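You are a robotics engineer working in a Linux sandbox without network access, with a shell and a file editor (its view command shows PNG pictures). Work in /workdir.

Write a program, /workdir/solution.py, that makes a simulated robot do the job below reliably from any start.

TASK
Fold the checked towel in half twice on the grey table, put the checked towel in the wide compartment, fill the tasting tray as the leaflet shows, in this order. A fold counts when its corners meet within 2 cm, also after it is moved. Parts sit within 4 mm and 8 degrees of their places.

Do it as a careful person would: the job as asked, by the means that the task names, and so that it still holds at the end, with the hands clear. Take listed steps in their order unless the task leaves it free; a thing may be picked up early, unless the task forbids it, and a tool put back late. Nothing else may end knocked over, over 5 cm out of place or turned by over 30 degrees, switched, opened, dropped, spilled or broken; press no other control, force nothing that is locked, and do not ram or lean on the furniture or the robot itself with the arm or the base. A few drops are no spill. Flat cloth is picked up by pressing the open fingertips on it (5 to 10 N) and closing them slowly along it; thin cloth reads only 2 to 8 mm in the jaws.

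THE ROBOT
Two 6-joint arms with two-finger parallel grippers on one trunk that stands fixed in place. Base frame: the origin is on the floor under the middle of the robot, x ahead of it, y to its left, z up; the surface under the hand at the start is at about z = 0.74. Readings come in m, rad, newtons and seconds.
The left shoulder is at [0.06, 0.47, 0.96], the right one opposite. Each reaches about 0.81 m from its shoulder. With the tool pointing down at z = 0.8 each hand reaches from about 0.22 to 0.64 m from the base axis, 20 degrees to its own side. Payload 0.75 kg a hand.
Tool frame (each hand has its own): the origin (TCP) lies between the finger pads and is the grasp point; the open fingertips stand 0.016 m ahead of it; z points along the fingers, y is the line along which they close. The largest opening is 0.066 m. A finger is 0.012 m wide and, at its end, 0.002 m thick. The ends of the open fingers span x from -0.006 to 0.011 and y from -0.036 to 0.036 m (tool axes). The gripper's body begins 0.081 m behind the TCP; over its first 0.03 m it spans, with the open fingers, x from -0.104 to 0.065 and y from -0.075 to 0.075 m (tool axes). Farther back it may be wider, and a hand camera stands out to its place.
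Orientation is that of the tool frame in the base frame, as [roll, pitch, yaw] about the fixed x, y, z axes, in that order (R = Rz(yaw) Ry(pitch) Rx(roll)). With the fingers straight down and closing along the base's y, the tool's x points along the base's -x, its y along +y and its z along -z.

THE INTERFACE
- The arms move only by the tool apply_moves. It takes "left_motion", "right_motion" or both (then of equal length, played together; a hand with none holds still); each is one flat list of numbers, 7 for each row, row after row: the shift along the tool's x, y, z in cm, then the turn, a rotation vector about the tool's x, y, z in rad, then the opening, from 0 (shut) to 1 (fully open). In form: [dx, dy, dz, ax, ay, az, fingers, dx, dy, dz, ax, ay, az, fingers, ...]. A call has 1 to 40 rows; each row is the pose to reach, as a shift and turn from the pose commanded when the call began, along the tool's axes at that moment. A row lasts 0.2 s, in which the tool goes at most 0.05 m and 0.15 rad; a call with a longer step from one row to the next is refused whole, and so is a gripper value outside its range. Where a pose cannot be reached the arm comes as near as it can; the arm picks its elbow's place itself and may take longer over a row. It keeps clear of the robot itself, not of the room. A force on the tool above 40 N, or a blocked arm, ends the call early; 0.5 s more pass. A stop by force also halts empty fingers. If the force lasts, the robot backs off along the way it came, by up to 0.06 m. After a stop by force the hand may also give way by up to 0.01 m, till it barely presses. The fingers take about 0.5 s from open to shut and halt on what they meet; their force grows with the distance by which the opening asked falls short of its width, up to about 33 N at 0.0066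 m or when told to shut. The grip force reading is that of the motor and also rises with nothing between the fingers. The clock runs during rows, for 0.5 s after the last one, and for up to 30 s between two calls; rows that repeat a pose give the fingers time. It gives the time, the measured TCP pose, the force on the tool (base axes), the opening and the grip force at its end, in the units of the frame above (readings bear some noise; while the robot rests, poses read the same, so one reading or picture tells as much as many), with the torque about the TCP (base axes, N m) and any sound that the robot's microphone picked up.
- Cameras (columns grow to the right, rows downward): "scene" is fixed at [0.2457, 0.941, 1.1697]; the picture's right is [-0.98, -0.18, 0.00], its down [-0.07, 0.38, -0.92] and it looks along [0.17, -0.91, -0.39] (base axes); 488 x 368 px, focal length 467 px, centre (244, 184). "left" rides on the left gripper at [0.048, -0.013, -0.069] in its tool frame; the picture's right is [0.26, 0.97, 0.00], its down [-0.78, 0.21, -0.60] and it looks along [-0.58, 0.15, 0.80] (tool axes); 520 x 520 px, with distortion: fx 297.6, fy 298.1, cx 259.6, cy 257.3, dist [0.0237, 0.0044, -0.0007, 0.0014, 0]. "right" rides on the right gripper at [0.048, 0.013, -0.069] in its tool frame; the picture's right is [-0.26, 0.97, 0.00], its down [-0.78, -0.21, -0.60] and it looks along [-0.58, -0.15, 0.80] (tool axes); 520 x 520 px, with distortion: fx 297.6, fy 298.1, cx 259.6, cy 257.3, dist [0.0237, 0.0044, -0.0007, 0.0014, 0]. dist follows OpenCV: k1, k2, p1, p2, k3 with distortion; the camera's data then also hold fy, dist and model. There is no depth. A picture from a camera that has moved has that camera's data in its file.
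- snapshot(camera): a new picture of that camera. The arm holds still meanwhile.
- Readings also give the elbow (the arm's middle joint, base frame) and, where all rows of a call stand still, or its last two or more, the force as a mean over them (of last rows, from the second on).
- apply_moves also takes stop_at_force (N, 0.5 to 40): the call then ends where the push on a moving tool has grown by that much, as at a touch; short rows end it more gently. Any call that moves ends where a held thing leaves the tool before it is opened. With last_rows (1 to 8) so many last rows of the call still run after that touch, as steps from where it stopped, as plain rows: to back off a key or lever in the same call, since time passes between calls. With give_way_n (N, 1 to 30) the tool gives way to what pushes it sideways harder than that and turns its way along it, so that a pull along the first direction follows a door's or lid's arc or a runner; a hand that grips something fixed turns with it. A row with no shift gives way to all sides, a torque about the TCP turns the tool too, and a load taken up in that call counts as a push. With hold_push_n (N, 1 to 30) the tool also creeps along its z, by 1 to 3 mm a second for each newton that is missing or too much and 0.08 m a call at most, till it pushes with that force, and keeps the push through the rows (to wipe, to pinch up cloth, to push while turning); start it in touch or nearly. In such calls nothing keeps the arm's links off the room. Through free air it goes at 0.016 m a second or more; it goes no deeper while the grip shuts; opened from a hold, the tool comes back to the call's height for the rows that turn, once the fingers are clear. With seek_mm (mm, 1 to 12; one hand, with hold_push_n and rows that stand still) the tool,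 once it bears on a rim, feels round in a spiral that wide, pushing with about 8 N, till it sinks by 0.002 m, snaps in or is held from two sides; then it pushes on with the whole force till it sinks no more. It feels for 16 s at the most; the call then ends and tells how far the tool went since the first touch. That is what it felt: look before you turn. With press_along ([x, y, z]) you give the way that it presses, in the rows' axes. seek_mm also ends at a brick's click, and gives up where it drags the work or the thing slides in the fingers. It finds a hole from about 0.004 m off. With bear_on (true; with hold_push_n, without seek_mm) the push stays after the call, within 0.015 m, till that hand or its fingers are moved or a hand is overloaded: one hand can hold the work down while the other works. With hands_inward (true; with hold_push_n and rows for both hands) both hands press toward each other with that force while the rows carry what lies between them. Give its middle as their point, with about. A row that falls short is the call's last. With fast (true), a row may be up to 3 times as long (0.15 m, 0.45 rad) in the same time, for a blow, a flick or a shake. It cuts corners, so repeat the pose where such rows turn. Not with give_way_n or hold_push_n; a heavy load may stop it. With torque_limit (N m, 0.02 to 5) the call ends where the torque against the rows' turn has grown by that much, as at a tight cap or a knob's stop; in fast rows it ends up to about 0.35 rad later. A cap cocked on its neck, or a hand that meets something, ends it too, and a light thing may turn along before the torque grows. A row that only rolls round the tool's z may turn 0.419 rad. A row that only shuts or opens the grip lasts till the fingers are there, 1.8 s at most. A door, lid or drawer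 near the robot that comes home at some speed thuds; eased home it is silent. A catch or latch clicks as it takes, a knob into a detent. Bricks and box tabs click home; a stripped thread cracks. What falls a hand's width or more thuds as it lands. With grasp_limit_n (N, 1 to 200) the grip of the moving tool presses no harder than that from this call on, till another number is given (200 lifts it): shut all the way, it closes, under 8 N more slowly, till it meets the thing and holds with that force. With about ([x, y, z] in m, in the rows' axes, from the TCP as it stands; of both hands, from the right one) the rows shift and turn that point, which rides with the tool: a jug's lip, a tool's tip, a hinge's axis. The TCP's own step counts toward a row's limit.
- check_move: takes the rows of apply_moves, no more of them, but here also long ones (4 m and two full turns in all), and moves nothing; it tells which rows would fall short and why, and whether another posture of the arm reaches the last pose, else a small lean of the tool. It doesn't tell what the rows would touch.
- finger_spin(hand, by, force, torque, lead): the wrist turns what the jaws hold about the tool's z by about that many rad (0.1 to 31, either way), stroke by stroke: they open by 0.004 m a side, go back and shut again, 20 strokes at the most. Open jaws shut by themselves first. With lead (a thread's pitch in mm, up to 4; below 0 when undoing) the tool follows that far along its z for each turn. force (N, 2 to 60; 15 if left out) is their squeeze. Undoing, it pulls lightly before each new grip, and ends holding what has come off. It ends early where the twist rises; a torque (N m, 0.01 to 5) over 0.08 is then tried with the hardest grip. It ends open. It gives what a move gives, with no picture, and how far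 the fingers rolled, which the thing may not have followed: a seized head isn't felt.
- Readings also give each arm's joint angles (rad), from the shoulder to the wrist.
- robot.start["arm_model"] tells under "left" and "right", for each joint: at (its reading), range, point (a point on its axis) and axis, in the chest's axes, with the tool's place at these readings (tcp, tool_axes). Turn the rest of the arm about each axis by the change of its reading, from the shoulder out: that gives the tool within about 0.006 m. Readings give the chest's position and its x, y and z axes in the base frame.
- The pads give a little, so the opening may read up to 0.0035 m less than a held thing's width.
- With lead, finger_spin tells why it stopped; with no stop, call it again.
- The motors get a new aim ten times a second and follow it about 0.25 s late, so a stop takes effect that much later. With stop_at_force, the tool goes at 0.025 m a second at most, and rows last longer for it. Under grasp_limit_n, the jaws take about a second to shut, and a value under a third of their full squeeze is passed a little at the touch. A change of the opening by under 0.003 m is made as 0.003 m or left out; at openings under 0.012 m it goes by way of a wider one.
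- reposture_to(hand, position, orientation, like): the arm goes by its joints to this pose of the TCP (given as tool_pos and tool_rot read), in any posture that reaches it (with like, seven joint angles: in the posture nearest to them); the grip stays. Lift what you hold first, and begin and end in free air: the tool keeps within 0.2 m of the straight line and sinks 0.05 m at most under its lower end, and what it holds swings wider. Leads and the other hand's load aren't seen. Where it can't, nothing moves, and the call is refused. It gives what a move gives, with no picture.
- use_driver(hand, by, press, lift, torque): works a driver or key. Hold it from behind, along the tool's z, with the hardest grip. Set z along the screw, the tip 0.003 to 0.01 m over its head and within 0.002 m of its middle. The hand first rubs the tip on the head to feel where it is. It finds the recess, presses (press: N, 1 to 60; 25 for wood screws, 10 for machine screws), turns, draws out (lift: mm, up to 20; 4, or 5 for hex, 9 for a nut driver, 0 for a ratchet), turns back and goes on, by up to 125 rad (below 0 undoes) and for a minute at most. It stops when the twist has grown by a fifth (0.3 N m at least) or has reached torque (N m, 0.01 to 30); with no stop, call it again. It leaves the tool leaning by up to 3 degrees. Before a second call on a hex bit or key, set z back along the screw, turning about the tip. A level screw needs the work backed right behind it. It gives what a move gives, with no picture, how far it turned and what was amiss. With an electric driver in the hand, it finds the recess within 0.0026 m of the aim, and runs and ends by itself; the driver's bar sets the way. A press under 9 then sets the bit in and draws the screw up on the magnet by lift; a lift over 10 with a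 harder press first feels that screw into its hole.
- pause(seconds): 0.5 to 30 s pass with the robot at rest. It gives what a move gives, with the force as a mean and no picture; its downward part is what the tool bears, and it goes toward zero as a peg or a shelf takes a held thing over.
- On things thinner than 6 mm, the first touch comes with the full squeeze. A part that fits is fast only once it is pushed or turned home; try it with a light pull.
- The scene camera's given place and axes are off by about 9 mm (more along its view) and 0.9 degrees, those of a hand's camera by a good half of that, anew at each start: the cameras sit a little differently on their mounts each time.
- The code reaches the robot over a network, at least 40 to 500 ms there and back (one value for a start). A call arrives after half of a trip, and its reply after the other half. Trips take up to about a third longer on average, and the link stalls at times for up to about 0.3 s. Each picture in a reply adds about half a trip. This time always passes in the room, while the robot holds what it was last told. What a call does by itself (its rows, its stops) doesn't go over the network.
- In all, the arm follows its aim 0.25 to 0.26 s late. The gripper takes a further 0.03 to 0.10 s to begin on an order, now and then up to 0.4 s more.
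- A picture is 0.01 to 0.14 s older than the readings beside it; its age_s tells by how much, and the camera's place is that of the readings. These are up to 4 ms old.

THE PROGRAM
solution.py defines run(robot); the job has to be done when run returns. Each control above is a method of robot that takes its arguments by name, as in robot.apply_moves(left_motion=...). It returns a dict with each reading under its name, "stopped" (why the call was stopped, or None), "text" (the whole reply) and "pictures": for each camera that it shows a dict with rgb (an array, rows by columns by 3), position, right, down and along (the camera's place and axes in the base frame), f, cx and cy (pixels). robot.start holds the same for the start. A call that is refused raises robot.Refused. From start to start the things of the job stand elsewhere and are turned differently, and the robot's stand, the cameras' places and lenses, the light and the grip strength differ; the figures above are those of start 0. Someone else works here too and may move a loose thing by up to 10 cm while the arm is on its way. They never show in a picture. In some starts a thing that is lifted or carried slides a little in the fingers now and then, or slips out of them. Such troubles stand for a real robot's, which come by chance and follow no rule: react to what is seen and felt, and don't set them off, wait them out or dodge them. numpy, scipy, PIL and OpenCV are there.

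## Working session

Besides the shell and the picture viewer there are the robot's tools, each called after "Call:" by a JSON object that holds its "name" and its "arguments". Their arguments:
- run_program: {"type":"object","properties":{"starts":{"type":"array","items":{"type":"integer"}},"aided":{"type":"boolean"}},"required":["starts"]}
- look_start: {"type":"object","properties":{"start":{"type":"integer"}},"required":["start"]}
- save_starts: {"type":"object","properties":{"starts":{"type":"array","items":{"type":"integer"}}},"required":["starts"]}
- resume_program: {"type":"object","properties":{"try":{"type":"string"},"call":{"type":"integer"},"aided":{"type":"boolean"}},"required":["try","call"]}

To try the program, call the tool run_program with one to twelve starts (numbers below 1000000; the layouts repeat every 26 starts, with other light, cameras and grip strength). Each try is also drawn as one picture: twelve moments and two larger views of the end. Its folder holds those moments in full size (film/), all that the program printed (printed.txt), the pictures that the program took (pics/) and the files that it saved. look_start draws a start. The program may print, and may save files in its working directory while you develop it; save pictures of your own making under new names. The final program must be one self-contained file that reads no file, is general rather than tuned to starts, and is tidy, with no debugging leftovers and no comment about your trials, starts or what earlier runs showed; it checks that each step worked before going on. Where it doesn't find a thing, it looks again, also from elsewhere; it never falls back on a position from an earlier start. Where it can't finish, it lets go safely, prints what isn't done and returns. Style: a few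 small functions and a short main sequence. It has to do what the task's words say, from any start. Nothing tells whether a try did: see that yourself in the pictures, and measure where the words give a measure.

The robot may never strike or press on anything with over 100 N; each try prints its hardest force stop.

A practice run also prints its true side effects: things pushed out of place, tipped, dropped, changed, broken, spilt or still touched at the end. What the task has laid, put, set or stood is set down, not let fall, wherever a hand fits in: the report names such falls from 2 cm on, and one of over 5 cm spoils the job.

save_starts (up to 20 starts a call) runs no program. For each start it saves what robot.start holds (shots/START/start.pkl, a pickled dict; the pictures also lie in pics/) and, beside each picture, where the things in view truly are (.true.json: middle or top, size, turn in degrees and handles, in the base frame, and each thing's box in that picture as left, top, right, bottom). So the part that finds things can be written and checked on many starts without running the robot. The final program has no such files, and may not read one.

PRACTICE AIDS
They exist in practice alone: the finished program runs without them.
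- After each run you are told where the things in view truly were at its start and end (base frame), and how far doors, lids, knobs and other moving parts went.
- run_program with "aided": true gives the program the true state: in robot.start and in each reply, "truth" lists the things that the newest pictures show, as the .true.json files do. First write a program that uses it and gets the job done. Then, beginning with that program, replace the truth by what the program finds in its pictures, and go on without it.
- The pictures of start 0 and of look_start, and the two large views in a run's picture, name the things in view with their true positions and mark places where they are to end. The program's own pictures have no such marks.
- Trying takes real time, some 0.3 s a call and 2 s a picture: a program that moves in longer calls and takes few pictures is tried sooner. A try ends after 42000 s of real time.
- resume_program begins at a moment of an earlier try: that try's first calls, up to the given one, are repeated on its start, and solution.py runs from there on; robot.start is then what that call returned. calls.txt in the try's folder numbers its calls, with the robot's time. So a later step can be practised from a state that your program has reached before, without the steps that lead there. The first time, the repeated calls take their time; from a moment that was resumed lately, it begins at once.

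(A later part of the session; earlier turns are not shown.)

```bash
cd /workdir/dev; cat parts/p2_view.py parts/p3_towel.py parts/p4_survey.py parts/p5_checks.py
```

```text
# ---------------------------------------------------------------- pictures

def camera_pose(picture):
    axes = np.array([picture["right"], picture["down"], picture["along"]], float).T
    return pose(turn(angle_of(axes)), np.array(picture["position"], float))


class View:
    """A picture of a hand's camera, with the true pose of the camera and the tool."""

    def __init__(self, picture, arm):
        self.rgb, self.arm = picture["rgb"], arm
        self.lens = np.array([[picture["f"], 0, picture["cx"]], [0, picture["fy"], picture["cy"]], [0, 0, 1.0]])
        self.distortion = np.array(picture["dist"], float)
        self.joints, self.reading, self.width = arm.joints, arm.reading, arm.width
        self.logs = cv2.GaussianBlur(np.log(self.rgb.astype(np.float32) + 25), (0, 0), 0.8)
        self.update()

    def update(self, offsets=None):
        """Work out the true poses from the arm's calibration."""
        arm = self.arm
        self.tool = arm.correction(self.joints, arm.offsets if offsets is None else offsets) @ self.reading
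        self.camera = self.tool @ arm.mount @ arm.remount

    def project(self, points, camera=None):
        camera = self.camera if camera is None else camera
        local = (np.asarray(points, float) - camera[:3, 3]) @ camera[:3, :3]
        x, y = (np.clip(local[..., k] / np.maximum(local[..., 2], 1e-3), -3, 3) for k in (0, 1))
        k1, k2, p1, p2, _ = self.distortion
        r2 = x * x + y * y
        radial = 1 + k1 * r2 + k2 * r2 * r2
        bent = np.stack([x * radial + 2 * p1 * x * y + p2 * (r2 + 2 * x * x),
                         y * radial + p1 * (r2 + 2 * y * y) + 2 * p2 * x * y], -1)
        return bent * np.diag(self.lens)[:2] + self.lens[:2, 2]

    def rays(self, pixels):
        flat = cv2.undistortPoints(np.asarray(pixels, float).reshape(-1, 1, 2), self.lens, self.distortion)
        return np.c_[flat[:, 0], np.ones(len(flat))] @ self.camera[:3, :3].T

    def ground(self, pixels, z):
        """Where these pixels lie if they are at height z."""
        rays, eye = self.rays(pixels), self.camera[:3, 3]
        return eye + rays * ((z - eye[2]) / np.minimum(rays[:, 2], -1e-3))[:, None]

    def clear(self, margin=8):
        """Mask of the pixels that the hand's own fingers leave free."""
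        mask = np.zeros(self.rgb.shape[:2], np.uint8)
        for side in (-1, 1):
            shape = FINGER_HULL * [1, side, 1] + [0, side * self.width / 2, 0]
            shape = (shape[:, None] + (shape[None] - shape[:, None]) * np.linspace(0, 1, 5)[:, None, None, None])
            outline = self.project(place(self.tool, shape.reshape(-1, 3)))
            cv2.fillConvexPoly(mask, cv2.convexHull(outline.astype(np.int32)), 1)
        mask[[0, -1]] = mask[:, [0, -1]] = 1
        return cv2.dilate(mask, cv2.getStructuringElement(cv2.MORPH_ELLIPSE, (2 * margin + 1,) * 2)) == 0

    def plan(self, grid, image):
        """`image` as it appears at the 3-D points of `grid`."""
        pixels = self.project(grid).astype(np.float32)
        pixels[(grid - self.camera[:3, 3]) @ self.camera[:3, 2] < 0.02] = -9
        return cv2.remap(image, pixels[..., 0], pixels[..., 1], cv2.INTER_LINEAR)

    def edges(self, pixels, normals, span):
        """For each pixel, how far along its normal the strongest edge nearby lies, and its strength."""
        along = np.arange(-span - 1, span + 1.01, 0.5)
        across = normals[:, ::-1] * [-1, 1]
        profile = 0
        for aside in (-1.5, 0, 1.5):
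            spots = (pixels[:, None] + across[:, None] * aside + normals[:, None] * along[:, None]).astype(np.float32)
            profile += cv2.remap(self.logs, spots[..., 0], spots[..., 1], cv2.INTER_LINEAR,
                                 borderMode=cv2.BORDER_REPLICATE) / 3
        slope = norm(profile[:, 2:] - profile[:, :-2])
        before, here, after, along = slope[:, :-2], slope[:, 1:-1], slope[:, 2:], along[2:-2]
        score = np.where((here >= before) & (here >= after), here, 0) * np.exp(-0.8 * (along / span) ** 2)
        best = np.arange(len(pixels)), score.argmax(1)
        a, b, c = before[best], here[best], after[best]
        return along[best[1]] + np.clip(0.25 * (a - c) / np.minimum(a - 2 * b + c, -1e-6), -0.25, 0.25), score[best]

    def outline(self, points, tangents):
        """Pixels and picture normals of points on 3-D edges."""
        pixels = self.project(points)
        return pixels, unit(self.project(points + 1e-4 * tangents) - pixels)[:, ::-1] * [1, -1]

    def sweep(self, edges, shifts, mask, blur):
        """How well 3-D edges lie on the picture's edges when they are moved by each of these shifts."""
        tones = cv2.GaussianBlur(self.logs - 0.6 * self.logs.mean(2, keepdims=True), (0, 0), blur)
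        grid, normals = edges[0] + shifts[:, None], self.outline(*edges)[1]
        slopes = sum(self.plan(grid, mask[..., None] * cv2.Sobel(tones, -1, 1 - k, k)) * normals[:, k, None] for k in (0, 1))
        return np.sqrt(np.minimum(norm(slopes) * blur / 0.6, 1)).mean(1)

    def fit(self, shape, start, spread, spans, mask=None):
        """Move the numbers of `shape` (giving edge points and tangents) until it lies on the picture's edges.

        `spread` tells how far each number may be off. Gives the numbers and the share of points that fit.
        """
        start, spread = np.array(start, float), np.array(spread, float)
        numbers, share = start.copy(), 0.0
        for span in spans:
            pixels, normals = self.outline(*shape(numbers))
            seen = inside(np.ones(self.rgb.shape[:2], bool) if mask is None else mask, pixels)
            if seen.sum() < 12:
                return numbers, 0.0
            pixels, normals = pixels[seen], normals[seen]
            gaps, strength = self.edges(pixels, normals, span)
            slopes = np.stack([((self.project(shape(numbers + 1e-3 * step)[0][seen]) - pixels) * normals).sum(1)
                               for step in np.diag(spread)], 1) * 1e3
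            change, noise = np.zeros(len(start)), 0.25 * span
            for _ in range(5):
                weights = (strength > 0.02) / (noise ** 2 + (gaps - slopes @ change) ** 2) / 4
                change = np.linalg.solve(slopes.T @ (slopes * weights[:, None]) + np.eye(len(start)),
                                         slopes.T @ (gaps * weights) - (numbers - start) / spread)
            numbers = numbers + change * spread
            share = np.mean((abs(gaps - slopes @ change) < 0.9) & (strength > 0.02))
        return numbers, share


def inside(mask, pixels):
    """Which pixels lie on the mask."""
    cols, rows = np.moveaxis(np.round(pixels).astype(int), -1, 0)
    within = (cols >= 0) & (rows >= 0) & (cols < mask.shape[1]) & (rows < mask.shape[0])
    return within & mask[rows * within, cols * within]


def segment(start, end, count):
    start, end = np.array(start, float), np.array(end, float)
    return start + (end - start) * ((np.arange(count) + 0.5) / count)[:, None], np.tile(unit(end - start), (count, 1))


def joined(edges):
    return tuple(np.vstack(part) for part in zip(*edges))


def moved(frame, edges):
    return place(frame, edges[0]), edges[1] @ frame[:3, :3].T


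def table_grid(low, high, z, cell):
    x, y = np.meshgrid(np.arange(low[0], high[0], cell), np.arange(low[1], high[1], cell), indexing="ij")
    return np.stack([x, y, np.full_like(x, z)], -1)


# ---------------------------------------------------------------- calibration

FINGER_HULL = np.array([[0.0084, 0, 0.016], [-0.0013, 0, 0.016], [0.0084, 0.0025, 0.016], [-0.0213, 0.0052, -0.04],
                        [0.0156, 0.0176, -0.02], [0.021, 0.031, -0.04], [0.021, 0.0052, -0.04],
                        [-0.026, 0.006, -0.06], [0.021, 0.031, -0.06]])
CLOTH = TABLE + 0.002     # height of the flat towel's face
CHECK = 0.05              # spacing of its dark squares


def finger_edges(width):
    """The outline of both fingertips in the tool frame."""
    edges = []
    for side in (-1, 1):
        corner = lambda x, y, z: (x, side * (width / 2 - 0.0002 + y), z)
        edges += [segment(corner(0.0074, 0, 0.0159), corner(-0.0003, 0, 0.0159), 10),
                  segment(corner(-0.00125, 0, 0.0159), corner(-0.0213, 0.0054, -0.04), 20),
                  segment(corner(0.0084, 0.0023, 0.0159), corner(0.0156, 0.0176, -0.02), 20)]
    return joined(edges)


def calibrate_mount(views):
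    """Find how the camera sits on its hand from where the open fingers appear in its pictures."""
    view, arm = views[0], views[0].arm
    own = view.logs
    view.logs = np.mean([v.logs for v in views], 0)
    edges = moved(np.linalg.inv(arm.mount), finger_edges(view.width))
    shape = lambda six: moved(view.camera @ np.linalg.inv(nudge(six)), edges)
    steps = np.arange(-0.016, 0.0161, 0.001)
    shifts = np.stack(np.meshgrid(steps[6:-6], steps[6:-6], steps), -1).reshape(-1, 3)
    pixels, normals = view.project(edges[0] - shifts[:, None], np.eye(4)), view.outline(*shape(np.zeros(6)))[1]
    grey = cv2.GaussianBlur(view.logs.max(2), (0, 0), 1.5)
    sides = [cv2.remap(grey, *np.moveaxis(pixels + way * normals, -1, 0).astype(np.float32), cv2.INTER_LINEAR,
                       borderMode=cv2.BORDER_REPLICATE) for way in (-4, 4)]
    start = np.r_[0, 0, 0, shifts[np.minimum(abs(sides[0] - sides[1]), 0.6).mean(1).argmax()]]
    six, share = view.fit(shape, start, [0.006] * 3 + [0.005] * 3, (8, 6, 4, 3, 3))
    view.logs = own
    if share < 0.6:
        raise Failed(f"the {arm.name} camera does not show its fingers")
    arm.remount = nudge(six)
    for v in views:
        v.update()


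def dark_squares(view, z=CLOTH):
    """Pixels of the towel's dark blue squares, taken to lie at height z."""
    foot, cell = view.camera[:2, 3], 0.001
    reach = min(0.42, 1.7 * (view.camera[2, 3] - z))
    grid = table_grid(foot - reach, foot + reach, z, cell)
    logs, seen = view.plan(grid, view.logs), view.plan(grid, view.clear().astype(np.float32)) > 0.99
    blob = lambda image: cv2.GaussianBlur(image, (0, 0), 3.0)
    ring = lambda image: cv2.GaussianBlur(image, (0, 0), 9.0)
    red, blue = logs[..., 0].copy(), logs[..., 2] - logs[..., 0]
    score, tint = ring(red) - blob(red), blob(blue) - ring(blue)
    peaks = (score == ndimage.maximum_filter(score, 21)) & (score > 0.12) & (tint > 0.05)
    peaks &= ndimage.minimum_filter(seen, 27, mode="constant")
    if peaks.any():
        reddest = ndimage.maximum_filter(cv2.GaussianBlur(-blue, (0, 0), 2.0), 31)
        peaks &= reddest < np.percentile(reddest[peaks], 30) + 0.2
    sharp, spots = cv2.GaussianBlur(blue - red, (0, 0), 1.0), []
    for i, j in np.argwhere(peaks):
        patch = sharp[i - 11:i + 12, j - 11:j + 12]
        top, rim = np.median(patch[8:15, 8:15]), np.percentile(np.r_[patch[[0, -1]].ravel(), patch[:, [0, -1]].ravel()], 85)
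        weight = np.clip((patch - rim) / max(top - rim, 1e-3) * 4 - 1.5, 0, 1)
        if 110 < weight.sum() < 290:
            spots.append(grid[i, j] + np.r_[(np.array(ndimage.center_of_mass(weight)) - 11) * cell, 0])
    return view.project(np.reshape(spots, (-1, 3)))


def number_squares(spots):
    """Row and column of each of these squares in their largest patch (nan for strays); all as complex numbers."""
    gaps = spots[None] - spots[:, None]
    near = abs(abs(gaps) - CHECK) < 0.013
    gaps = gaps * np.exp(-1j * np.angle(np.sum(gaps[near] ** 4)) / 4) / CHECK
    steps = np.round(gaps)
    linked = near & (abs(gaps - steps) < 0.25)
    numbers = np.full(len(spots), np.nan, complex)
    if linked.any():
        queue = [linked.sum(1).argmax()]
        numbers[queue[0]] = 0
        for known in queue:
            for other in np.flatnonzero(linked[known] & np.isnan(numbers)):
                numbers[other] = numbers[known] + steps[known, other]
                queue.append(other)
    return numbers


def means(values, groups):
    return (np.bincount(groups, values.real) + 1j * np.bincount(groups, values.imag)) / np.bincount(groups)


def sight_squares(views):
    """The views that show a patch of the towel, each with its squares' pixels and numbers."""
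    sightings = []
    for view in views:
        pixels = dark_squares(view)
        numbers = number_squares(flat(view.ground(pixels, CLOTH))) if len(pixels) > 5 else np.array([np.nan])
        if np.isfinite(numbers).sum() > 5:
            sightings.append((view, pixels[np.isfinite(numbers)], numbers[np.isfinite(numbers)]))
    return sightings


def calibrate_joints(arms, sightings):
    """Find the joints' offsets that make all pictures agree on the flat towel's squares.

    Gives the squares' rows and columns, their places, and how often each was seen.
    """
    if any(sum(view.arm is arm for view, _, _ in sightings) < 4 for arm in arms):
        raise Failed("too few pictures agree on the towel")
    mounts = [arm.remount for arm in arms]
    which = np.concatenate([np.full(len(pixels), k) for k, (_, pixels, _) in enumerate(sightings)])
    numbers = np.concatenate([numbers for _, _, numbers in sightings])

    def spots(guess):
        for arm, mount, nine in zip(arms, mounts, guess.reshape(-1, 9)):
            tips = place(np.linalg.inv(arm.mount @ mount), TIP)
            arm.offsets = nine[:6] * np.radians([1, 1, 1, 2, 2, 2])
            arm.remount = mount @ pose(turn(0.005 * nine[6:]), tips, tips)
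        for view, _, _ in sightings:
            view.update()
        return np.concatenate([flat(view.ground(pixels, CLOTH)) for view, pixels, _ in sightings])

    def off_grid(places, numbers, groups):
        """How far squares lie off a regular grid that each group may shift; and that grid's step."""
        places, numbers = places - means(places, groups)[groups], numbers - means(numbers, groups)[groups]
        step = CHECK * np.exp(1j * np.angle(np.vdot(numbers, places)))
        return places - step * numbers, step

    def residuals(guess):
        places = spots(guess)
        middles = means(places, square)
        return np.r_[(places - middles[square]) / noise,
                     off_grid(middles, keys, np.zeros(len(keys), int))[0] / 0.005].view(float)

    guess, _ = best_fit(lambda guess: off_grid(spots(guess), numbers, which)[0].view(float) / 0.005, 9 * len(arms), 3)
    noise = np.concatenate([0.0002 + 0.001 * norm(view.ground(pixels, CLOTH) - view.camera[:3, 3])
                            for view, pixels, _ in sightings])
    places = spots(guess)
    shifts = places / off_grid(places, numbers, which)[1] - numbers
    shifts = means(shifts / noise ** 4, which) / means(1 / noise ** 4, which)
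    origin = np.angle(np.exp(2j * np.pi * shifts.view(float).reshape(-1, 2)).sum(0)).view(complex) / (2 * np.pi)
    keys, square = np.unique(numbers + np.round(shifts - origin)[which], return_inverse=True)
    guess, left = best_fit(residuals, 9 * len(arms), 7)
    misfits = [np.median(abs(left.view(complex)[:len(which)][which == k])) for k in range(len(sightings))]
    if max(misfits) < 2.5:
        return keys, means(spots(guess), square), np.bincount(square)
    for arm, mount in zip(arms, mounts):
        arm.remount = mount
    return calibrate_joints(arms, [s for s, misfit in zip(sightings, misfits) if misfit < max(misfits)])


# ---------------------------------------------------------------- the towel

TOWEL = 0.30 + 0.40j      # its length away from the robot and across; places on it are complex numbers as well


def stripes_at(views, sheet, spots, across):
    """How much darker the towel is on these spots of its stripes than `across` from them."""
    contrasts = []
    for view in views:
        clear = view.clear()
        trios = [view.project(np.c_[p.real, p.imag, np.full(len(p), CLOTH)])
                 for p in (sheet(spots + way * across) for way in (0, -1, 1))]
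        seen = np.all([inside(clear, pixels) for pixels in trios], 0)
        on, one, other = (view.logs[tuple(np.round(pixels[seen]).astype(int).T[::-1])][:, 0] for pixels in trios)
        contrasts += list(np.minimum(one, other) - on)
    return np.median(contrasts) if contrasts else 0.0


def smooth_map(sources, targets, reach=0.07):
    """A smooth function through the plane that takes the sources to the targets."""
    def mapping(spots):
        out = []
        for spot in np.ravel(spots):
            gaps = sources - spot
            weights = 1 / (1 + (abs(gaps) / reach) ** 3)
            basis = np.c_[np.ones(len(gaps)), gaps.real, gaps.imag] * weights[:, None]
            out.append(np.linalg.lstsq(basis, targets * weights, rcond=None)[0][0])
        return np.reshape(out, np.shape(spots))
    return mapping


def map_towel(views, keys, places, counts):
    """A function from places on the flat towel (0 is its near right corner) to places on the table."""
    size = np.round(TOWEL / CHECK)
    within = lambda first: ((keys - first).real >= 0) & ((keys - first).real < size.real) & \
                           ((keys - first).imag >= 0) & ((keys - first).imag < size.imag)
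    first = max((a + 1j * b for a in set(keys.real) for b in set(keys.imag)), key=lambda f: counts[within(f)].sum())
    good = within(first)
    if len(set(keys[good].real)) < size.real or len(set(keys[good].imag)) < size.imag:
        raise Failed("only a part of the towel is to be seen")
    spots = (keys[good] - first) * CHECK
    sheet, margin = smooth_map(spots, places[good]), 0
    for along, across, length, count in ((1, 1j, TOWEL.real, size.imag), (1j, 1, TOWEL.imag, size.real)):
        row = across * CHECK * np.arange(1, count - 1)
        before, after = (stripes_at(views, sheet, row + along * beyond, across * CHECK / 2)
                         for beyond in (-CHECK / 2, length - CHECK / 2))
        margin += along * (0.007 if after > before else CHECK - 0.007)
    return smooth_map(spots + margin, places[good])


def survey_towel(arms):
    """Look at the towel from several sides with both hands, calibrate the arms on it, and map it."""
    def look_from(tilt, heading, ahead, aside, z):
        spot = lambda arm: at([centre.real + ahead, centre.imag + arm.side * aside], z)
        move({arm: arm.nearest(pose(aim(tilt, -arm.side * heading), spot(arm))) for arm in arms})
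        return [arm.look() for arm in arms]

    centre = 0.45 + 0j
    views = look_from(-15, 0, -0.12, 0.14, 1.0)
    spots = np.concatenate([flat(view.ground(dark_squares(view), CLOTH)) for view in views])
    if len(spots) > 10:
        centre = np.clip(np.median(spots.real), 0.36, 0.54) + 1j * np.clip(np.median(spots.imag), -0.05, 0.05)
    for station in ((-10, -25, -0.10, 0.12, 0.91), (25, 30, -0.08, 0.13, 0.90), (-10, 95, 0.03, 0.22, 0.94),
                    (20, 75, -0.04, 0.36, 0.95), (-20, 30, -0.06, 0.15, 0.93)):
        views += look_from(*station)
    for arm in arms:
        calibrate_mount([view for view in views if view.arm is arm])
    squares = calibrate_joints(arms, sight_squares(views))
    for arm in arms:
        arm.goal = arm.tool
    for view in views:
        view.update()
    for arm in arms:
        balance_white(arm, views)
    return map_towel(views, *squares), views


CELL = 0.002


def stripe_plan(views, grid):
    """How much darker and bluer than its surroundings each point of the grid looks, and how well it is seen."""
    total, weight = np.zeros((2, *grid.shape[:2]), np.float32)
    for view in views:
        logs = view.plan(grid, view.logs)
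        seen = view.plan(grid, view.clear().astype(np.float32)) > 0.99
        if seen.sum() < 100:
            continue
        black = logs.max(2) < np.percentile(logs.max(2)[seen], 70) - 0.85
        wooden = logs[..., 0] - logs[..., 2] > np.median((logs[..., 0] - logs[..., 2])[seen]) + 0.35
        seen = (seen & ~ndimage.binary_dilation(black | wooden, iterations=2)).astype(np.float32)
        blur = lambda image, by: cv2.GaussianBlur(image * seen, (0, 0), by) / (cv2.GaussianBlur(seen, (0, 0), by) + 1e-4)
        tone = logs[..., 2] - 1.5 * logs[..., 0]
        total += seen * np.clip((blur(tone, 1) - blur(tone, 9)) / 0.15, -1.5, 3)
        weight += seen
    return total / np.maximum(weight, 1), np.minimum(weight, 1)


def find_checks(views, corner, way, span, margin, z, reach=0.03, turns=8, plane=np.eye(4)):
    """Find a flat piece of the towel's pattern near where its `corner` and its direction `way` are expected.

    The piece covers the places corner + way * (a + 1j * b) between the two complex numbers of `span`; a dark square
    lies at a + 1j * b = `margin`. Gives corner, way, and the share of the piece that is seen and fits.
    """
    middle = (span[0] + span[1]) / 2
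    half = int(abs(span[1] - middle) / CELL) + 2
    more = int(reach / CELL)
    steps = CELL * np.arange(-half - more, half + more + 1)
    offsets = steps[:, None] + 1j * steps[None]
    places = corner + way * middle + offsets
    stripes, seen = stripe_plan(views, place(plane, np.stack([places.real, places.imag, 0 * places.real + z], -1)))
    stripe = lambda t: np.clip((0.007 - abs((t + CHECK / 2) % CHECK - CHECK / 2)) / 0.005 + 0.5, 0, 1)
    best = (-np.inf,)
    for turned in way * np.exp(1j * np.radians(np.arange(-turns, turns + 0.1, 1.0))):
        own = offsets[more:-more, more:-more] / turned
        within = (abs(own.real) < abs((span[1] - middle).real)) & (abs(own.imag) < abs((span[1] - middle).imag))
        one, other = stripe((own + middle - margin).real), stripe((own + middle - margin).imag)
        model = (within * (one + other + one * other - 0.64)).astype(np.float32)
        score = cv2.matchTemplate(stripes, model, cv2.TM_CCORR) - 0.3 * cv2.matchTemplate(seen, model ** 2, cv2.TM_CCORR)
        i, j = np.unravel_index(score.argmax(), score.shape)
        found = places[i + half, j + half] - turned * middle, turned, score[i, j] / (0.7 * (model ** 2).sum())
        best = max(best, (score[i, j], found), key=lambda pair: pair[0])
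    return best[1]
```

```bash
cd /workdir/dev; cat parts/devlog.py parts/devcloth.py parts/exp25.py build.sh rep2.py tagpics.py replay.py dry25.py
```

```text
# ---- DEV ONLY
import pickle, time
LOG = []
class Logged:
    def __init__(s, robot):
        s.r = robot; s.start = robot.start; s.Refused = robot.Refused; s.last = robot.start; s.truth = robot.start.get('truth'); s.n = 0; s.part = POT
        LOG.append(('start', robot.start))
    def __getattr__(s, name):
        def call(**kw):
            s.n += 1
            r = getattr(s.r, name)(**kw)
            if r.get('truth'): s.truth = r['truth'] + [t for t in s.truth or [] if t['name'] not in [u['name'] for u in r['truth']]]
            if 'time' in r: s.last = r
            LOG.append((name, kw, r, s.n))
            return r
        return call
    def thing(s, name):
        for t in s.truth or []:
            if t['name'] == name: return t
OUT = open('out.txt', 'w')
def note(*a):
    with np.printoptions(precision=4, suppress=True, linewidth=200): print(*a, file=OUT, flush=True)
def keep(tag, obj): LOG.append(('keep', tag, obj))
def dump(): pickle.dump(LOG, open('log.pkl', 'wb'))
ROBOT = []
NAMES = {'pot':'honey pot','lid':'pot lid','dipper':'honey dipper',"dipper's stand":'honey dipper','empty stand':'dipper stand','pale jar':'pale honey jar','amber jar':'amber honey jar','dark jar':'dark honey jar'}
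def mm(v): return np.round(1000*np.asarray(v), 1).tolist()
def trace(tag, *a):
    r = ROBOT[0]
    if tag in ('done', 'FAIL'):
        if tag == 'done': r.part = LEAFLET[min(LEAFLET.index(a[0])+1, 5)]
        r.snapshot(camera='scene'); keep(tag, 0); part = a[0] if tag == 'done' else getattr(r, 'part', POT); t = r.thing(NAMES[part.name])
        note(tag, part.name if tag == 'done' else a[0], r.n, r.last['time'], t and (mm(t['centre']), t.get('tilt')))
    elif a and isinstance(a[0], View):
        v, part, before, after, share = a[:5]
        LOG.append(('keep', 'fit', dict(tag=tag, n=r.n, part=part and part.name, before=before, after=after, share=share, camera=v.camera, tool=v.tool, arm=v.arm.name)))
        pt = [0, 0, .115] if part is DIPPER and tag == 'sight' else [0, 0, 0] if part else [0, ROW, BLOCK]
        note('  ', tag, v.arm.name[0], r.n, 'd', mm(place(after, pt)-place(before, pt)), 'lean', np.round(np.degrees(after[:2, 2]), 1).tolist(), '%.2f' % share)
    else: note('  ', tag, r.n, *[mm(x) if isinstance(x, np.ndarray) and abs(x).max() < .2 else np.round(x, 1).tolist() if isinstance(x, np.ndarray) else x for x in a])
parts_trace = trace
def trace(tag, *a):
    r = ROBOT[0]; corners = lambda: np.array(r.thing('checked towel')['own_corners'])
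    if not r.truth and tag in ('calib', 'see'): return note('  ', tag, *([] if tag == 'calib' else np.round(a, 3)))
    if tag == 'calib':
        keep('calib', {x.name: (x.offsets, x.remount) for x in a[0]})
        r.gauge = np.mean(a[1](np.array([0,.3,.3+.4j,.4j])) - flat(corners())); keep('gauge', r.gauge); note('gauge', np.round(r.gauge, 4))
    elif tag == 'see':
        k, c, way, q = a; keep('see', a); note('  see', k, np.round(1000*(c - r.gauge - flat(corners())[k])), round(degrees(way)), round(float(q), 2))
    elif tag in ('fold1', 'top', 'down', 'fold2', 'twisted', 'probe', 'laid', 'lift', 'over', 'in', 'end', 'flat', 'undone'):
        r.snapshot(camera='scene')
        if not r.truth: return keep(tag, 0), note(tag, r.n)
        c = corners(); keep(tag, c); t = r.thing('checked towel')
        note(tag, r.last['time'], 'n', r.n, *map(mm, a), 'top', t['top_z'], 'open', t['lies_open'], 'gaps |', (c*1000).astype(int).tolist())
    else: parts_trace(tag, *a)
MISS = (.02, .009, .6, 28, .004)
VARS = {0: dict(lift=.06), 1: dict(lift=.085, probe=MISS), 2: dict(lift=.11), 3: dict(lift=.06, probe=MISS), 4: dict(lift=.085), 5: dict(lift=.11, probe=MISS),
        6: dict(lift=.06), 9: dict(lift=.085), 10: dict(lift=.11), 17: dict(lift=.06, probe=MISS), 20: dict(lift=.085), 25: dict(lift=.11)}
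def run(robot):
    sid = start_id(robot); robot = Logged(robot); ROBOT[:] = [robot]
    P.update(VARS.get(sid, {})); note(sid, VARS.get(sid))
    try:
        put_away_towel(both_arms(robot))
    except Exception as e:
        import traceback; note(traceback.format_exc()[-500:])
    finally:
        dump()
#!/bin/bash
# usage: build.sh exp.py  -> dev build ; parts p*.py in order
cd /workdir/dev/parts; cat $(ls p[0-9]*.py | LC_ALL=C sort) devlog.py ids.py "$@" > /workdir/solution.py; python3 -m py_compile /workdir/solution.py
cat $(ls p[0-9]*.py | LC_ALL=C sort) > /workdir/dev/lib.py
"""compact: per tag, corners relative to c2 (mm) and the largest gap"""
import sys,re,ast,numpy as np
run=sys.argv[1]
for s in sys.argv[2:]:
    out=[]
    for l in open(f'/workdir/runs/{run}_start{s}/out.txt').read().split('\n'):
        l=l.replace('np.complex128','').replace('np.float64','').replace(', ',',')
        if '|' in l and 'gaps' in l:
            tag=l.split()[0]; c=np.array(ast.literal_eval(l.split('|')[1].strip())); d=lambda i,j:'%d,%d'%tuple((c[i]-c[j])[:2])
            if tag in('fold1','crease1','retry'): out.append(f'{tag} R {d(1,0)} L {d(2,3)};')
            elif tag=='top': out.append(f'top c2 {c[2][0]},{c[2][1]};')
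            elif tag not in('down','pinched','twisted','in','over','probe'):
                g=max(np.linalg.norm(c[i]-c[j]) for i in range(4) for j in range(4)); out.append(f'\n   {tag} [{g:.0f}] c0 {d(0,2)} c1 {d(1,2)} c3 {d(3,2)} @{c[2][0]},{c[2][1]} dz{np.ptp(c[:,2])};')
        elif l.startswith('   pinch'): out.append('w'+l[l.rindex('['):]+';')
        elif l.startswith(('   pressed','  see 1','  see 0')) and float(l.split()[-1] if 'see' in l else 2)>.75: pass
        elif l.startswith('   hang'): out.append('hang'+l[l.index('['):l.rindex('.')+2]+';')
        elif l.startswith('  see'): out.append('see'+l[5:]+';') if 'right' not in l and 'left' not in l else None
        elif l.startswith(' stop'): out.append('STOP;') if 'held' not in l else None
        elif l.startswith(('gauge','  press','  at','  File','    ')): pass
        elif l: out.append(l.strip()[:110]+';')
    print(' '.join(out))
"""tagpics.py RUN cols scale spec starts : spec = tag:cam[:box],...  last picture of that camera before the tag's scene shot"""
import sys,cv2,pickle,numpy as np
from mont import mont
run,cols,sc,spec=sys.argv[1],int(sys.argv[2]),float(sys.argv[3]),sys.argv[4]; ims=[];names=[]
for s in sys.argv[5:]:
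    log=pickle.load(open(f'/workdir/runs/{run}_start{s}/log.pkl','rb'))
    for sp in spec.split(','):
        tag,cam,*box=sp.split(':'); last=None; got=None
        for e in log[1:]:
            if e[0]=='snapshot' and e[1]['camera'][0]==cam: last=e[2]['pictures'][e[1]['camera']]['rgb']
            if e[0]=='keep' and e[1]==tag and got is None: got=last
        i=np.zeros((520,520,3),np.uint8) if got is None else (got[::-1,::-1,::-1] if cam!='s' else got[...,::-1])
        if box: x,y,w=map(int,box[0].split('/')); i=i[y:y+w,x:x+w]
        ims.append(cv2.resize(i,(400,400),interpolation=cv2.INTER_AREA if i.shape[0]>400 else cv2.INTER_CUBIC)); names.append(f'{s} {tag}')
mont(ims,'/workdir/dev/m.png',cols,sc,names)
import pickle, numpy as np, lib
from lib import *
class Rb: pass
def load(d): return pickle.load(open(f'/workdir/runs/{d}/log.pkl','rb'))
def replay(d):
    log=load(d); r=Rb(); r.start=log[0][1]
    arms={n:Arm(r,n,[]) for n in('left','right')}; views=[]
    for e in log[1:]:
        if e[0]=='keep':
            if e[1]=='calib':
                for n,(o,m) in e[2].items(): arms[n].offsets,arms[n].remount=o,m
                for v in views: v.update()
        elif e[0]=='snapshot':
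            n=e[1]['camera']
            if n in arms:
                v=View(e[2]['pictures'][n],arms[n]); v.truth={t['name']:t for t in e[2].get('truth',[])}; v.n=e[3]; views.append(v)
        elif 'time' in e[2]:
            for a in arms.values(): a.read(e[2])
    return log,arms,views
def kept(log,tag): return [e[2] for e in log if e[0]=='keep' and e[1]==tag]
import os,sys; sys.path.insert(0,'/workdir'); os.makedirs('/tmp/dry',exist_ok=True)
from fake import *; from truth import *
os.chdir('/tmp/dry'); import solution as S
S.Arm.lead=lambda s,j: np.zeros(6); P0=dict(S.P)
for s in (map(int,sys.argv[1:]) if sys.argv[1:] else S.VARS):
    S.P.update(P0)
    st=start(s); T=truth(s); T.setdefault('tasting tray',dict(name='tasting tray',centre=[.41,-.355,.755])); st['truth']=list(T.values()); c=S.flat(np.array(T['checked towel']['own_corners']))
    S.survey_towel=lambda arms: ((lambda p: c[0]+p*(c[1]-c[0])/abs(c[1]-c[0])), [])
    tr=T['tasting tray']['centre']
    S.find_tray=lambda views: S.upright(np.array([tr[0],tr[1],.74]))
    S.find_checks=lambda views,corner,way,*a: (corner,complex(way),1.0); S.note=lambda *a: print(*a) if 'Trace' in str(a) or 'Failed' in str(a) or 'Error' in str(a) else None
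    S.dump=lambda: None
    r=fake_robot(S,st); S.run(r); print(s,round(r.t),np.round(tr,3))
```

```bash
cd /workdir/dev; cat parts/p6_parts.py parts/p7_tray.py
```

```text
# ---------------------------------------------------------------- finding the parts

FULL, FRONT, BACK = (0, np.pi), (0, 1.2), (np.pi, 1.7)      # middle and half width of an arc, seen from the camera


class Part:
    """A round thing, made of upright cylinders (radius, from, to) and showing arcs (radius, height, which)."""

    def __init__(self, name, colour, cylinders, arcs, grip=None, sides=None):
        self.name, self.colour, self.cylinders, self.arcs = name, colour, np.array(cylinders), arcs
        self.sides = cylinders if sides is None else sides
        self.body = self.cylinders[self.cylinders[:, 0] > 0.01]
        self.grip = grip          # how low the fingertips go to take it, and how wide it is there

    def edges(self, frame, eye):
        """Its edges as they appear from `eye`, with its foot at `frame`."""
        x, y, _ = place(np.linalg.inv(frame), eye)
        facing, edges = np.arctan2(y, x), []
        for radius, z, (middle, half) in self.arcs:
            edges.append(circle([0, 0, z], radius, facing + middle, half))
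        for radius, low, high in self.sides:
            for angle in facing + np.arccos(min(radius / np.hypot(x, y), 0.9)) * np.array([-1, 1]):
                side = radius * np.cos(angle), radius * np.sin(angle)
                edges.append(segment(at(side, low + 0.003), at(side, high - 0.003), int((high - low) / 0.004)))
        return moved(frame, joined(edges))

    def cover(self, view, frame):
        """Mask of the pixels that it hides."""
        mask = np.zeros(view.rgb.shape[:2], np.uint8)
        for radius, low, high in self.cylinders:
            points = place(frame, np.vstack([circle([0, 0, z], radius + 0.002)[0] for z in (low - 0.002, high + 0.002)]))
            if np.all((points - view.camera[:3, 3]) @ view.camera[:3, 2] > 0.01):
                cv2.fillConvexPoly(mask, cv2.convexHull(view.project(points).astype(np.int32)), 1)
        return mask > 0


def circle(centre, radius, middle=0.0, half=np.pi):
    count = int(half * (4 + 300 * radius))
    angles = middle + half * ((np.arange(count) + 0.5) * 2 / count - 1)
    cos, sin = np.cos(angles), np.sin(angles)
    return centre + radius * np.c_[cos, sin, 0 * cos], np.c_[-sin, cos, 0 * cos]


def jar(name, colour):
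    return Part(name, colour, [(0.0218, 0, 0.05)], [(0.0209, 0.0503, FULL), (0.0212, 0.001, FRONT)], (0.029, 0.044),
                sides=[(0.0218, 0, 0.038)])


# colours: hue in degrees, its spread, least and greatest strength
GREEN, WOOD = (160, 38, 0.075, 9), (62, 8, 0.24, 0.62)
POT = Part("pot", GREEN, [(0.0287, 0, 0.06)], [(0.0261, 0.06, FULL), (0.0285, 0.06, BACK), (0.0285, 0.001, FRONT)],
           (0.033, 0.058))
LID = Part("lid", GREEN, [(0.029, 0.005, 0.008), (0.02, 0.008, 0.014), (0.013, 0.014, 0.026)],
           [(0.029, 0.007, (0, 2.4)), (0.013, 0.0255, FULL), (0.0076, 0.0255, FULL), (0.013, 0.0175, FRONT)],
           (0.0185, 0.026), sides=[])
DIPPER = Part("dipper", WOOD, [(0.0105, 0, 0.03), (0.0043, 0.03, 0.088), (0.0058, 0.092, 0.115)],
              [(0.0045, 0.1145, BACK)], (0.094, 0.011), sides=[(0.0043, 0.033, 0.085), (0.0058, 0.093, 0.114)])
STAND = Part("dipper's stand", WOOD, [(0.024, 0, 0.005), (0.016, 0.005, 0.03), (0.005, 0.04, 0.12)],
             [(0.024, 0.0038, (0, 2.0)), (0.016, 0.0305, (0, 2.4))], (0.049, 0.009),
             sides=[(0.0043, 0.039, 0.091), (0.0058, 0.099, 0.12)])
BARE_STAND = Part("empty stand", WOOD, STAND.body, [])
JARS = [jar("pale jar", (77, 8, 0.3, 9)), jar("amber jar", (53, 9, 0.48, 9)), jar("dark jar", (38, 13, 0.11, 0.58))]
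SURE = 0.45               # least score of an outline that counts as found


def tint(logs):
    """Red against green and yellow against blue, as complex numbers."""
    return logs @ np.array([1 + 0.5j, -1 + 0.5j, -1j], np.complex64)


def balance_white(arm, views):
    grid = table_grid((0.3, -0.2), (0.75, 0.5), TABLE, 0.01)
    arm.grey = complex(*np.median(np.vstack([
        tint(view.plan(grid, view.logs))[inside(view.clear(), view.project(grid))].view(np.float32).reshape(-1, 2)
        for view in views if view.arm is arm]), 0))


def coloured(view, colour):
    """How well each pixel matches a colour, from 0 to 1."""
    hue, spread, least, most = colour
    tints = (tint(view.logs) - view.arm.grey) * np.exp(-1j * np.radians(hue))
    ramp = lambda ratio: np.clip(3 * ratio - 2, 0, 1)
    return (ramp(abs(tints) / least) * ramp(most / (abs(tints) + 1e-3))
            / (1 + (np.angle(tints, deg=True) / spread) ** 4)).astype(np.float32)


def outline_scores(views, part, feet):
    """How well the part's colour fills its outline, and only that, if it stands on each of these places."""
    images = [np.dstack([coloured(view, part.colour), np.ones(view.rgb.shape[:2], np.float32)]) * view.clear(3)[..., None]
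              for view in views]
    radii, heights = np.repeat(part.body[:, 0], 2), part.body[:, 1:].ravel()
    likely = sum(view.plan(feet[:, None] + [[0.008, 0, heights.mean()], [-0.008, 0, heights.mean()]], image)
                 for view, image in zip(views, images))[..., 0].max(1) > 0.3
    scores, ways, total = np.zeros(len(feet)), np.exp(2j * np.pi * np.arange(14) / 14), 0
    for view, image in zip(views, images) if likely.any() else ():
        eye = view.camera[:3, 3]
        scales = (eye[2] - TABLE) / (eye[2] - feet[likely, 2:] - heights)
        centres, sizes = flat(eye) + flat(feet[likely, None] - eye) * scales, radii * scales
        outermost = ((centres[..., None] / ways).real + sizes[..., None]).argmax(1)
        rim = np.take_along_axis(centres, outermost, 1) + np.take_along_axis(sizes, outermost, 1) * ways
        middle = rim.mean(1, keepdims=True)
        grid = at_height(np.hstack([middle + size * (rim - middle) for size in (0.5, 0.85, 1.2)]), TABLE)
        total = total + view.plan(grid, image).reshape(len(grid), 3, -1, 2).mean(2)
        scores[likely] = (total[..., 0] / (total[..., 1] + 0.15)) @ [0.4, 0.6, -0.9]
    return scores


def locate(views, parts, feet):
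    """Those of the parts that the pictures show standing on one of these places, with their poses."""
    scores, found = {part: outline_scores(views, part, feet) for part in parts}, {}
    while scores:
        part = max(scores, key=lambda p: scores[p].max())
        own = scores.pop(part)
        if own.max() > SURE:
            found[part] = upright(feet[own.argmax()])
            scores = {other: score * (norm(feet - feet[own.argmax()]) > 0.04) for other, score in scores.items()}
    return found


def fit_part(view, part, frame, reach, lean=0.0, rise=0.0015, mask=None):
    """The part's pose from its edges, within `reach` and `rise` of `frame`; and the share of them that fit."""
    mask, eye = view.clear(3) if mask is None else mask, view.camera[:3, 3]
    cell = norm(frame[:3, 3] - eye) / 150
    steps = lambda span: cell * np.arange(-int(max(span, 0) / cell), int(max(span, 0) / cell) + 1)
    shifts = np.stack(np.meshgrid(steps(reach), steps(reach), steps(2 * rise - 0.003)), -1).reshape(-1, 3)
    start = shifts[view.sweep(part.edges(frame, eye), shifts, mask, 1.5).argmax()]
    pivot = [0, 0, part.cylinders[-1, 2] / 2]
    posed = lambda five: pose(turn([*five[3:], 0]) @ frame[:3, :3], place(frame, pivot) + five[:3], pivot)
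    five, share = view.fit(lambda five: part.edges(posed(five), eye), np.r_[start, 0, 0],
                           [0.003, 0.003, rise] + [lean + 1e-4] * 2, (6, 4, 3, 2), mask)
    return posed(five), share


# ---------------------------------------------------------------- finding the tray

# The tray's frame lies on the table under its middle, with the row of holes along x on its left.
BLOCK, FLOOR, ROW = 0.022, 0.008, 0.1001     # heights of the block with the holes and of their floor; y of the row
HOLES = [(0.1058, 0.0301), (0.0408, 0.0233), (-0.0252, 0.0233), (-0.0911, 0.0233)]      # x and radius
LABELS = [0.008, -0.0582, -0.1243]           # x of the label before each jar's hole


def rectangle(low, high, z):
    corners = [at(corner, z) for corner in (low, (high[0], low[1]), high, (low[0], high[1]))]
    return [segment(one, other, int(norm(other - one) / 0.007)) for one, other in zip(corners, np.roll(corners, 1, 0))]


def tray_edges():
    edges = [circle([x, ROW, BLOCK], radius) for x, radius in HOLES] + rectangle((-0.145, 0.058), (0.145, 0.148), BLOCK)
    for x in LABELS:
        edges += rectangle((x - 0.0075, ROW - 0.0371), (x + 0.0075, ROW + 0.0371), BLOCK)
    return joined(edges)


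def fit_tray(view, tray, reach, mask=None, spread=0.003):
    """The tray's pose from the edges of its block, within `reach` of the one given; and the share that fit."""
    mask, edges = view.clear(3) if mask is None else mask, tray_edges()
    shifts = table_grid((-reach, -reach), (reach + 1e-4, reach + 1e-4), 0, 0.001).reshape(-1, 3)
    start = shifts[view.sweep(moved(tray, edges), shifts, mask, 2.0).argmax()]
    pivot = np.array([np.clip(place(np.linalg.inv(tray), view.tool[:3, 3])[0], -0.1, 0.1), ROW, BLOCK])
    posed = lambda six: pose(turn(six[:3]) @ tray[:3, :3], place(tray, pivot) + six[3:], pivot)
    six, share = view.fit(lambda six: moved(posed(six), edges), np.r_[0, 0, 0, start],
                          [spread, spread, 5 * spread, 0.003, 0.003, 0.002], (8, 6, 4, 3, 2), mask)
    return posed(six), share


def find_tray(views, least=0.55):
    """Search the table's right side for the tray."""
    wood = lambda view: coloured(view, (60, 22, 0.2, 9))
    grid = table_grid((0.1, -0.65), (0.85, 0.0), TABLE + BLOCK, 0.005)
    seen = [view.plan(grid, np.dstack([wood(view), np.ones_like(wood(view))]) * view.clear()[..., None]) for view in views]
    vote = (2 * sum(seen)[..., 0] - sum(seen)[..., 1]) / (sum(seen)[..., 1] + 0.1)
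    best = (-np.inf,)
    for yaw in np.radians(np.arange(-15, 16, 1.5)):
        own = table_grid((-0.18, -0.18), (0.181, 0.181), 0, 0.005) @ turn(yaw * UP)
        beyond = np.maximum(abs(own[..., 0]) - 0.145, own[..., 1] - 0.148)
        model = np.where(beyond < 0, 1.0, -1.0) * (own[..., 1] > 0.06) * (beyond < 0.025)
        score = cv2.filter2D(vote, -1, model, borderType=cv2.BORDER_CONSTANT)
        best = max(best, (score.max(), pose(turn(yaw * UP), at(grid.reshape(-1, 3)[score.argmax()], TABLE))),
                   key=lambda pair: pair[0])
    row = place(best[1], tray_edges()[0])
    shown = sorted(views, key=lambda view: -inside(view.clear(), view.project(row)).mean() / norm(view.camera[:3, 3] - row.mean(0)))
    tray, share = max((fit_tray(view, best[1], 0.012, spread=0.008) for view in shown[:3]), key=lambda pair: pair[1])
    if share < least:
        raise Failed("the tray is not to be seen")
    return levelled(tray, [0, ROW, BLOCK])


def levelled(frame, point):
    """The pose set level on the table, with its `point` staying over the same place."""
    yaw = np.arctan2(frame[1, 0], frame[0, 0])
    return pose(turn(yaw * UP), at(place(frame, point), TABLE + point[2]), point)
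```

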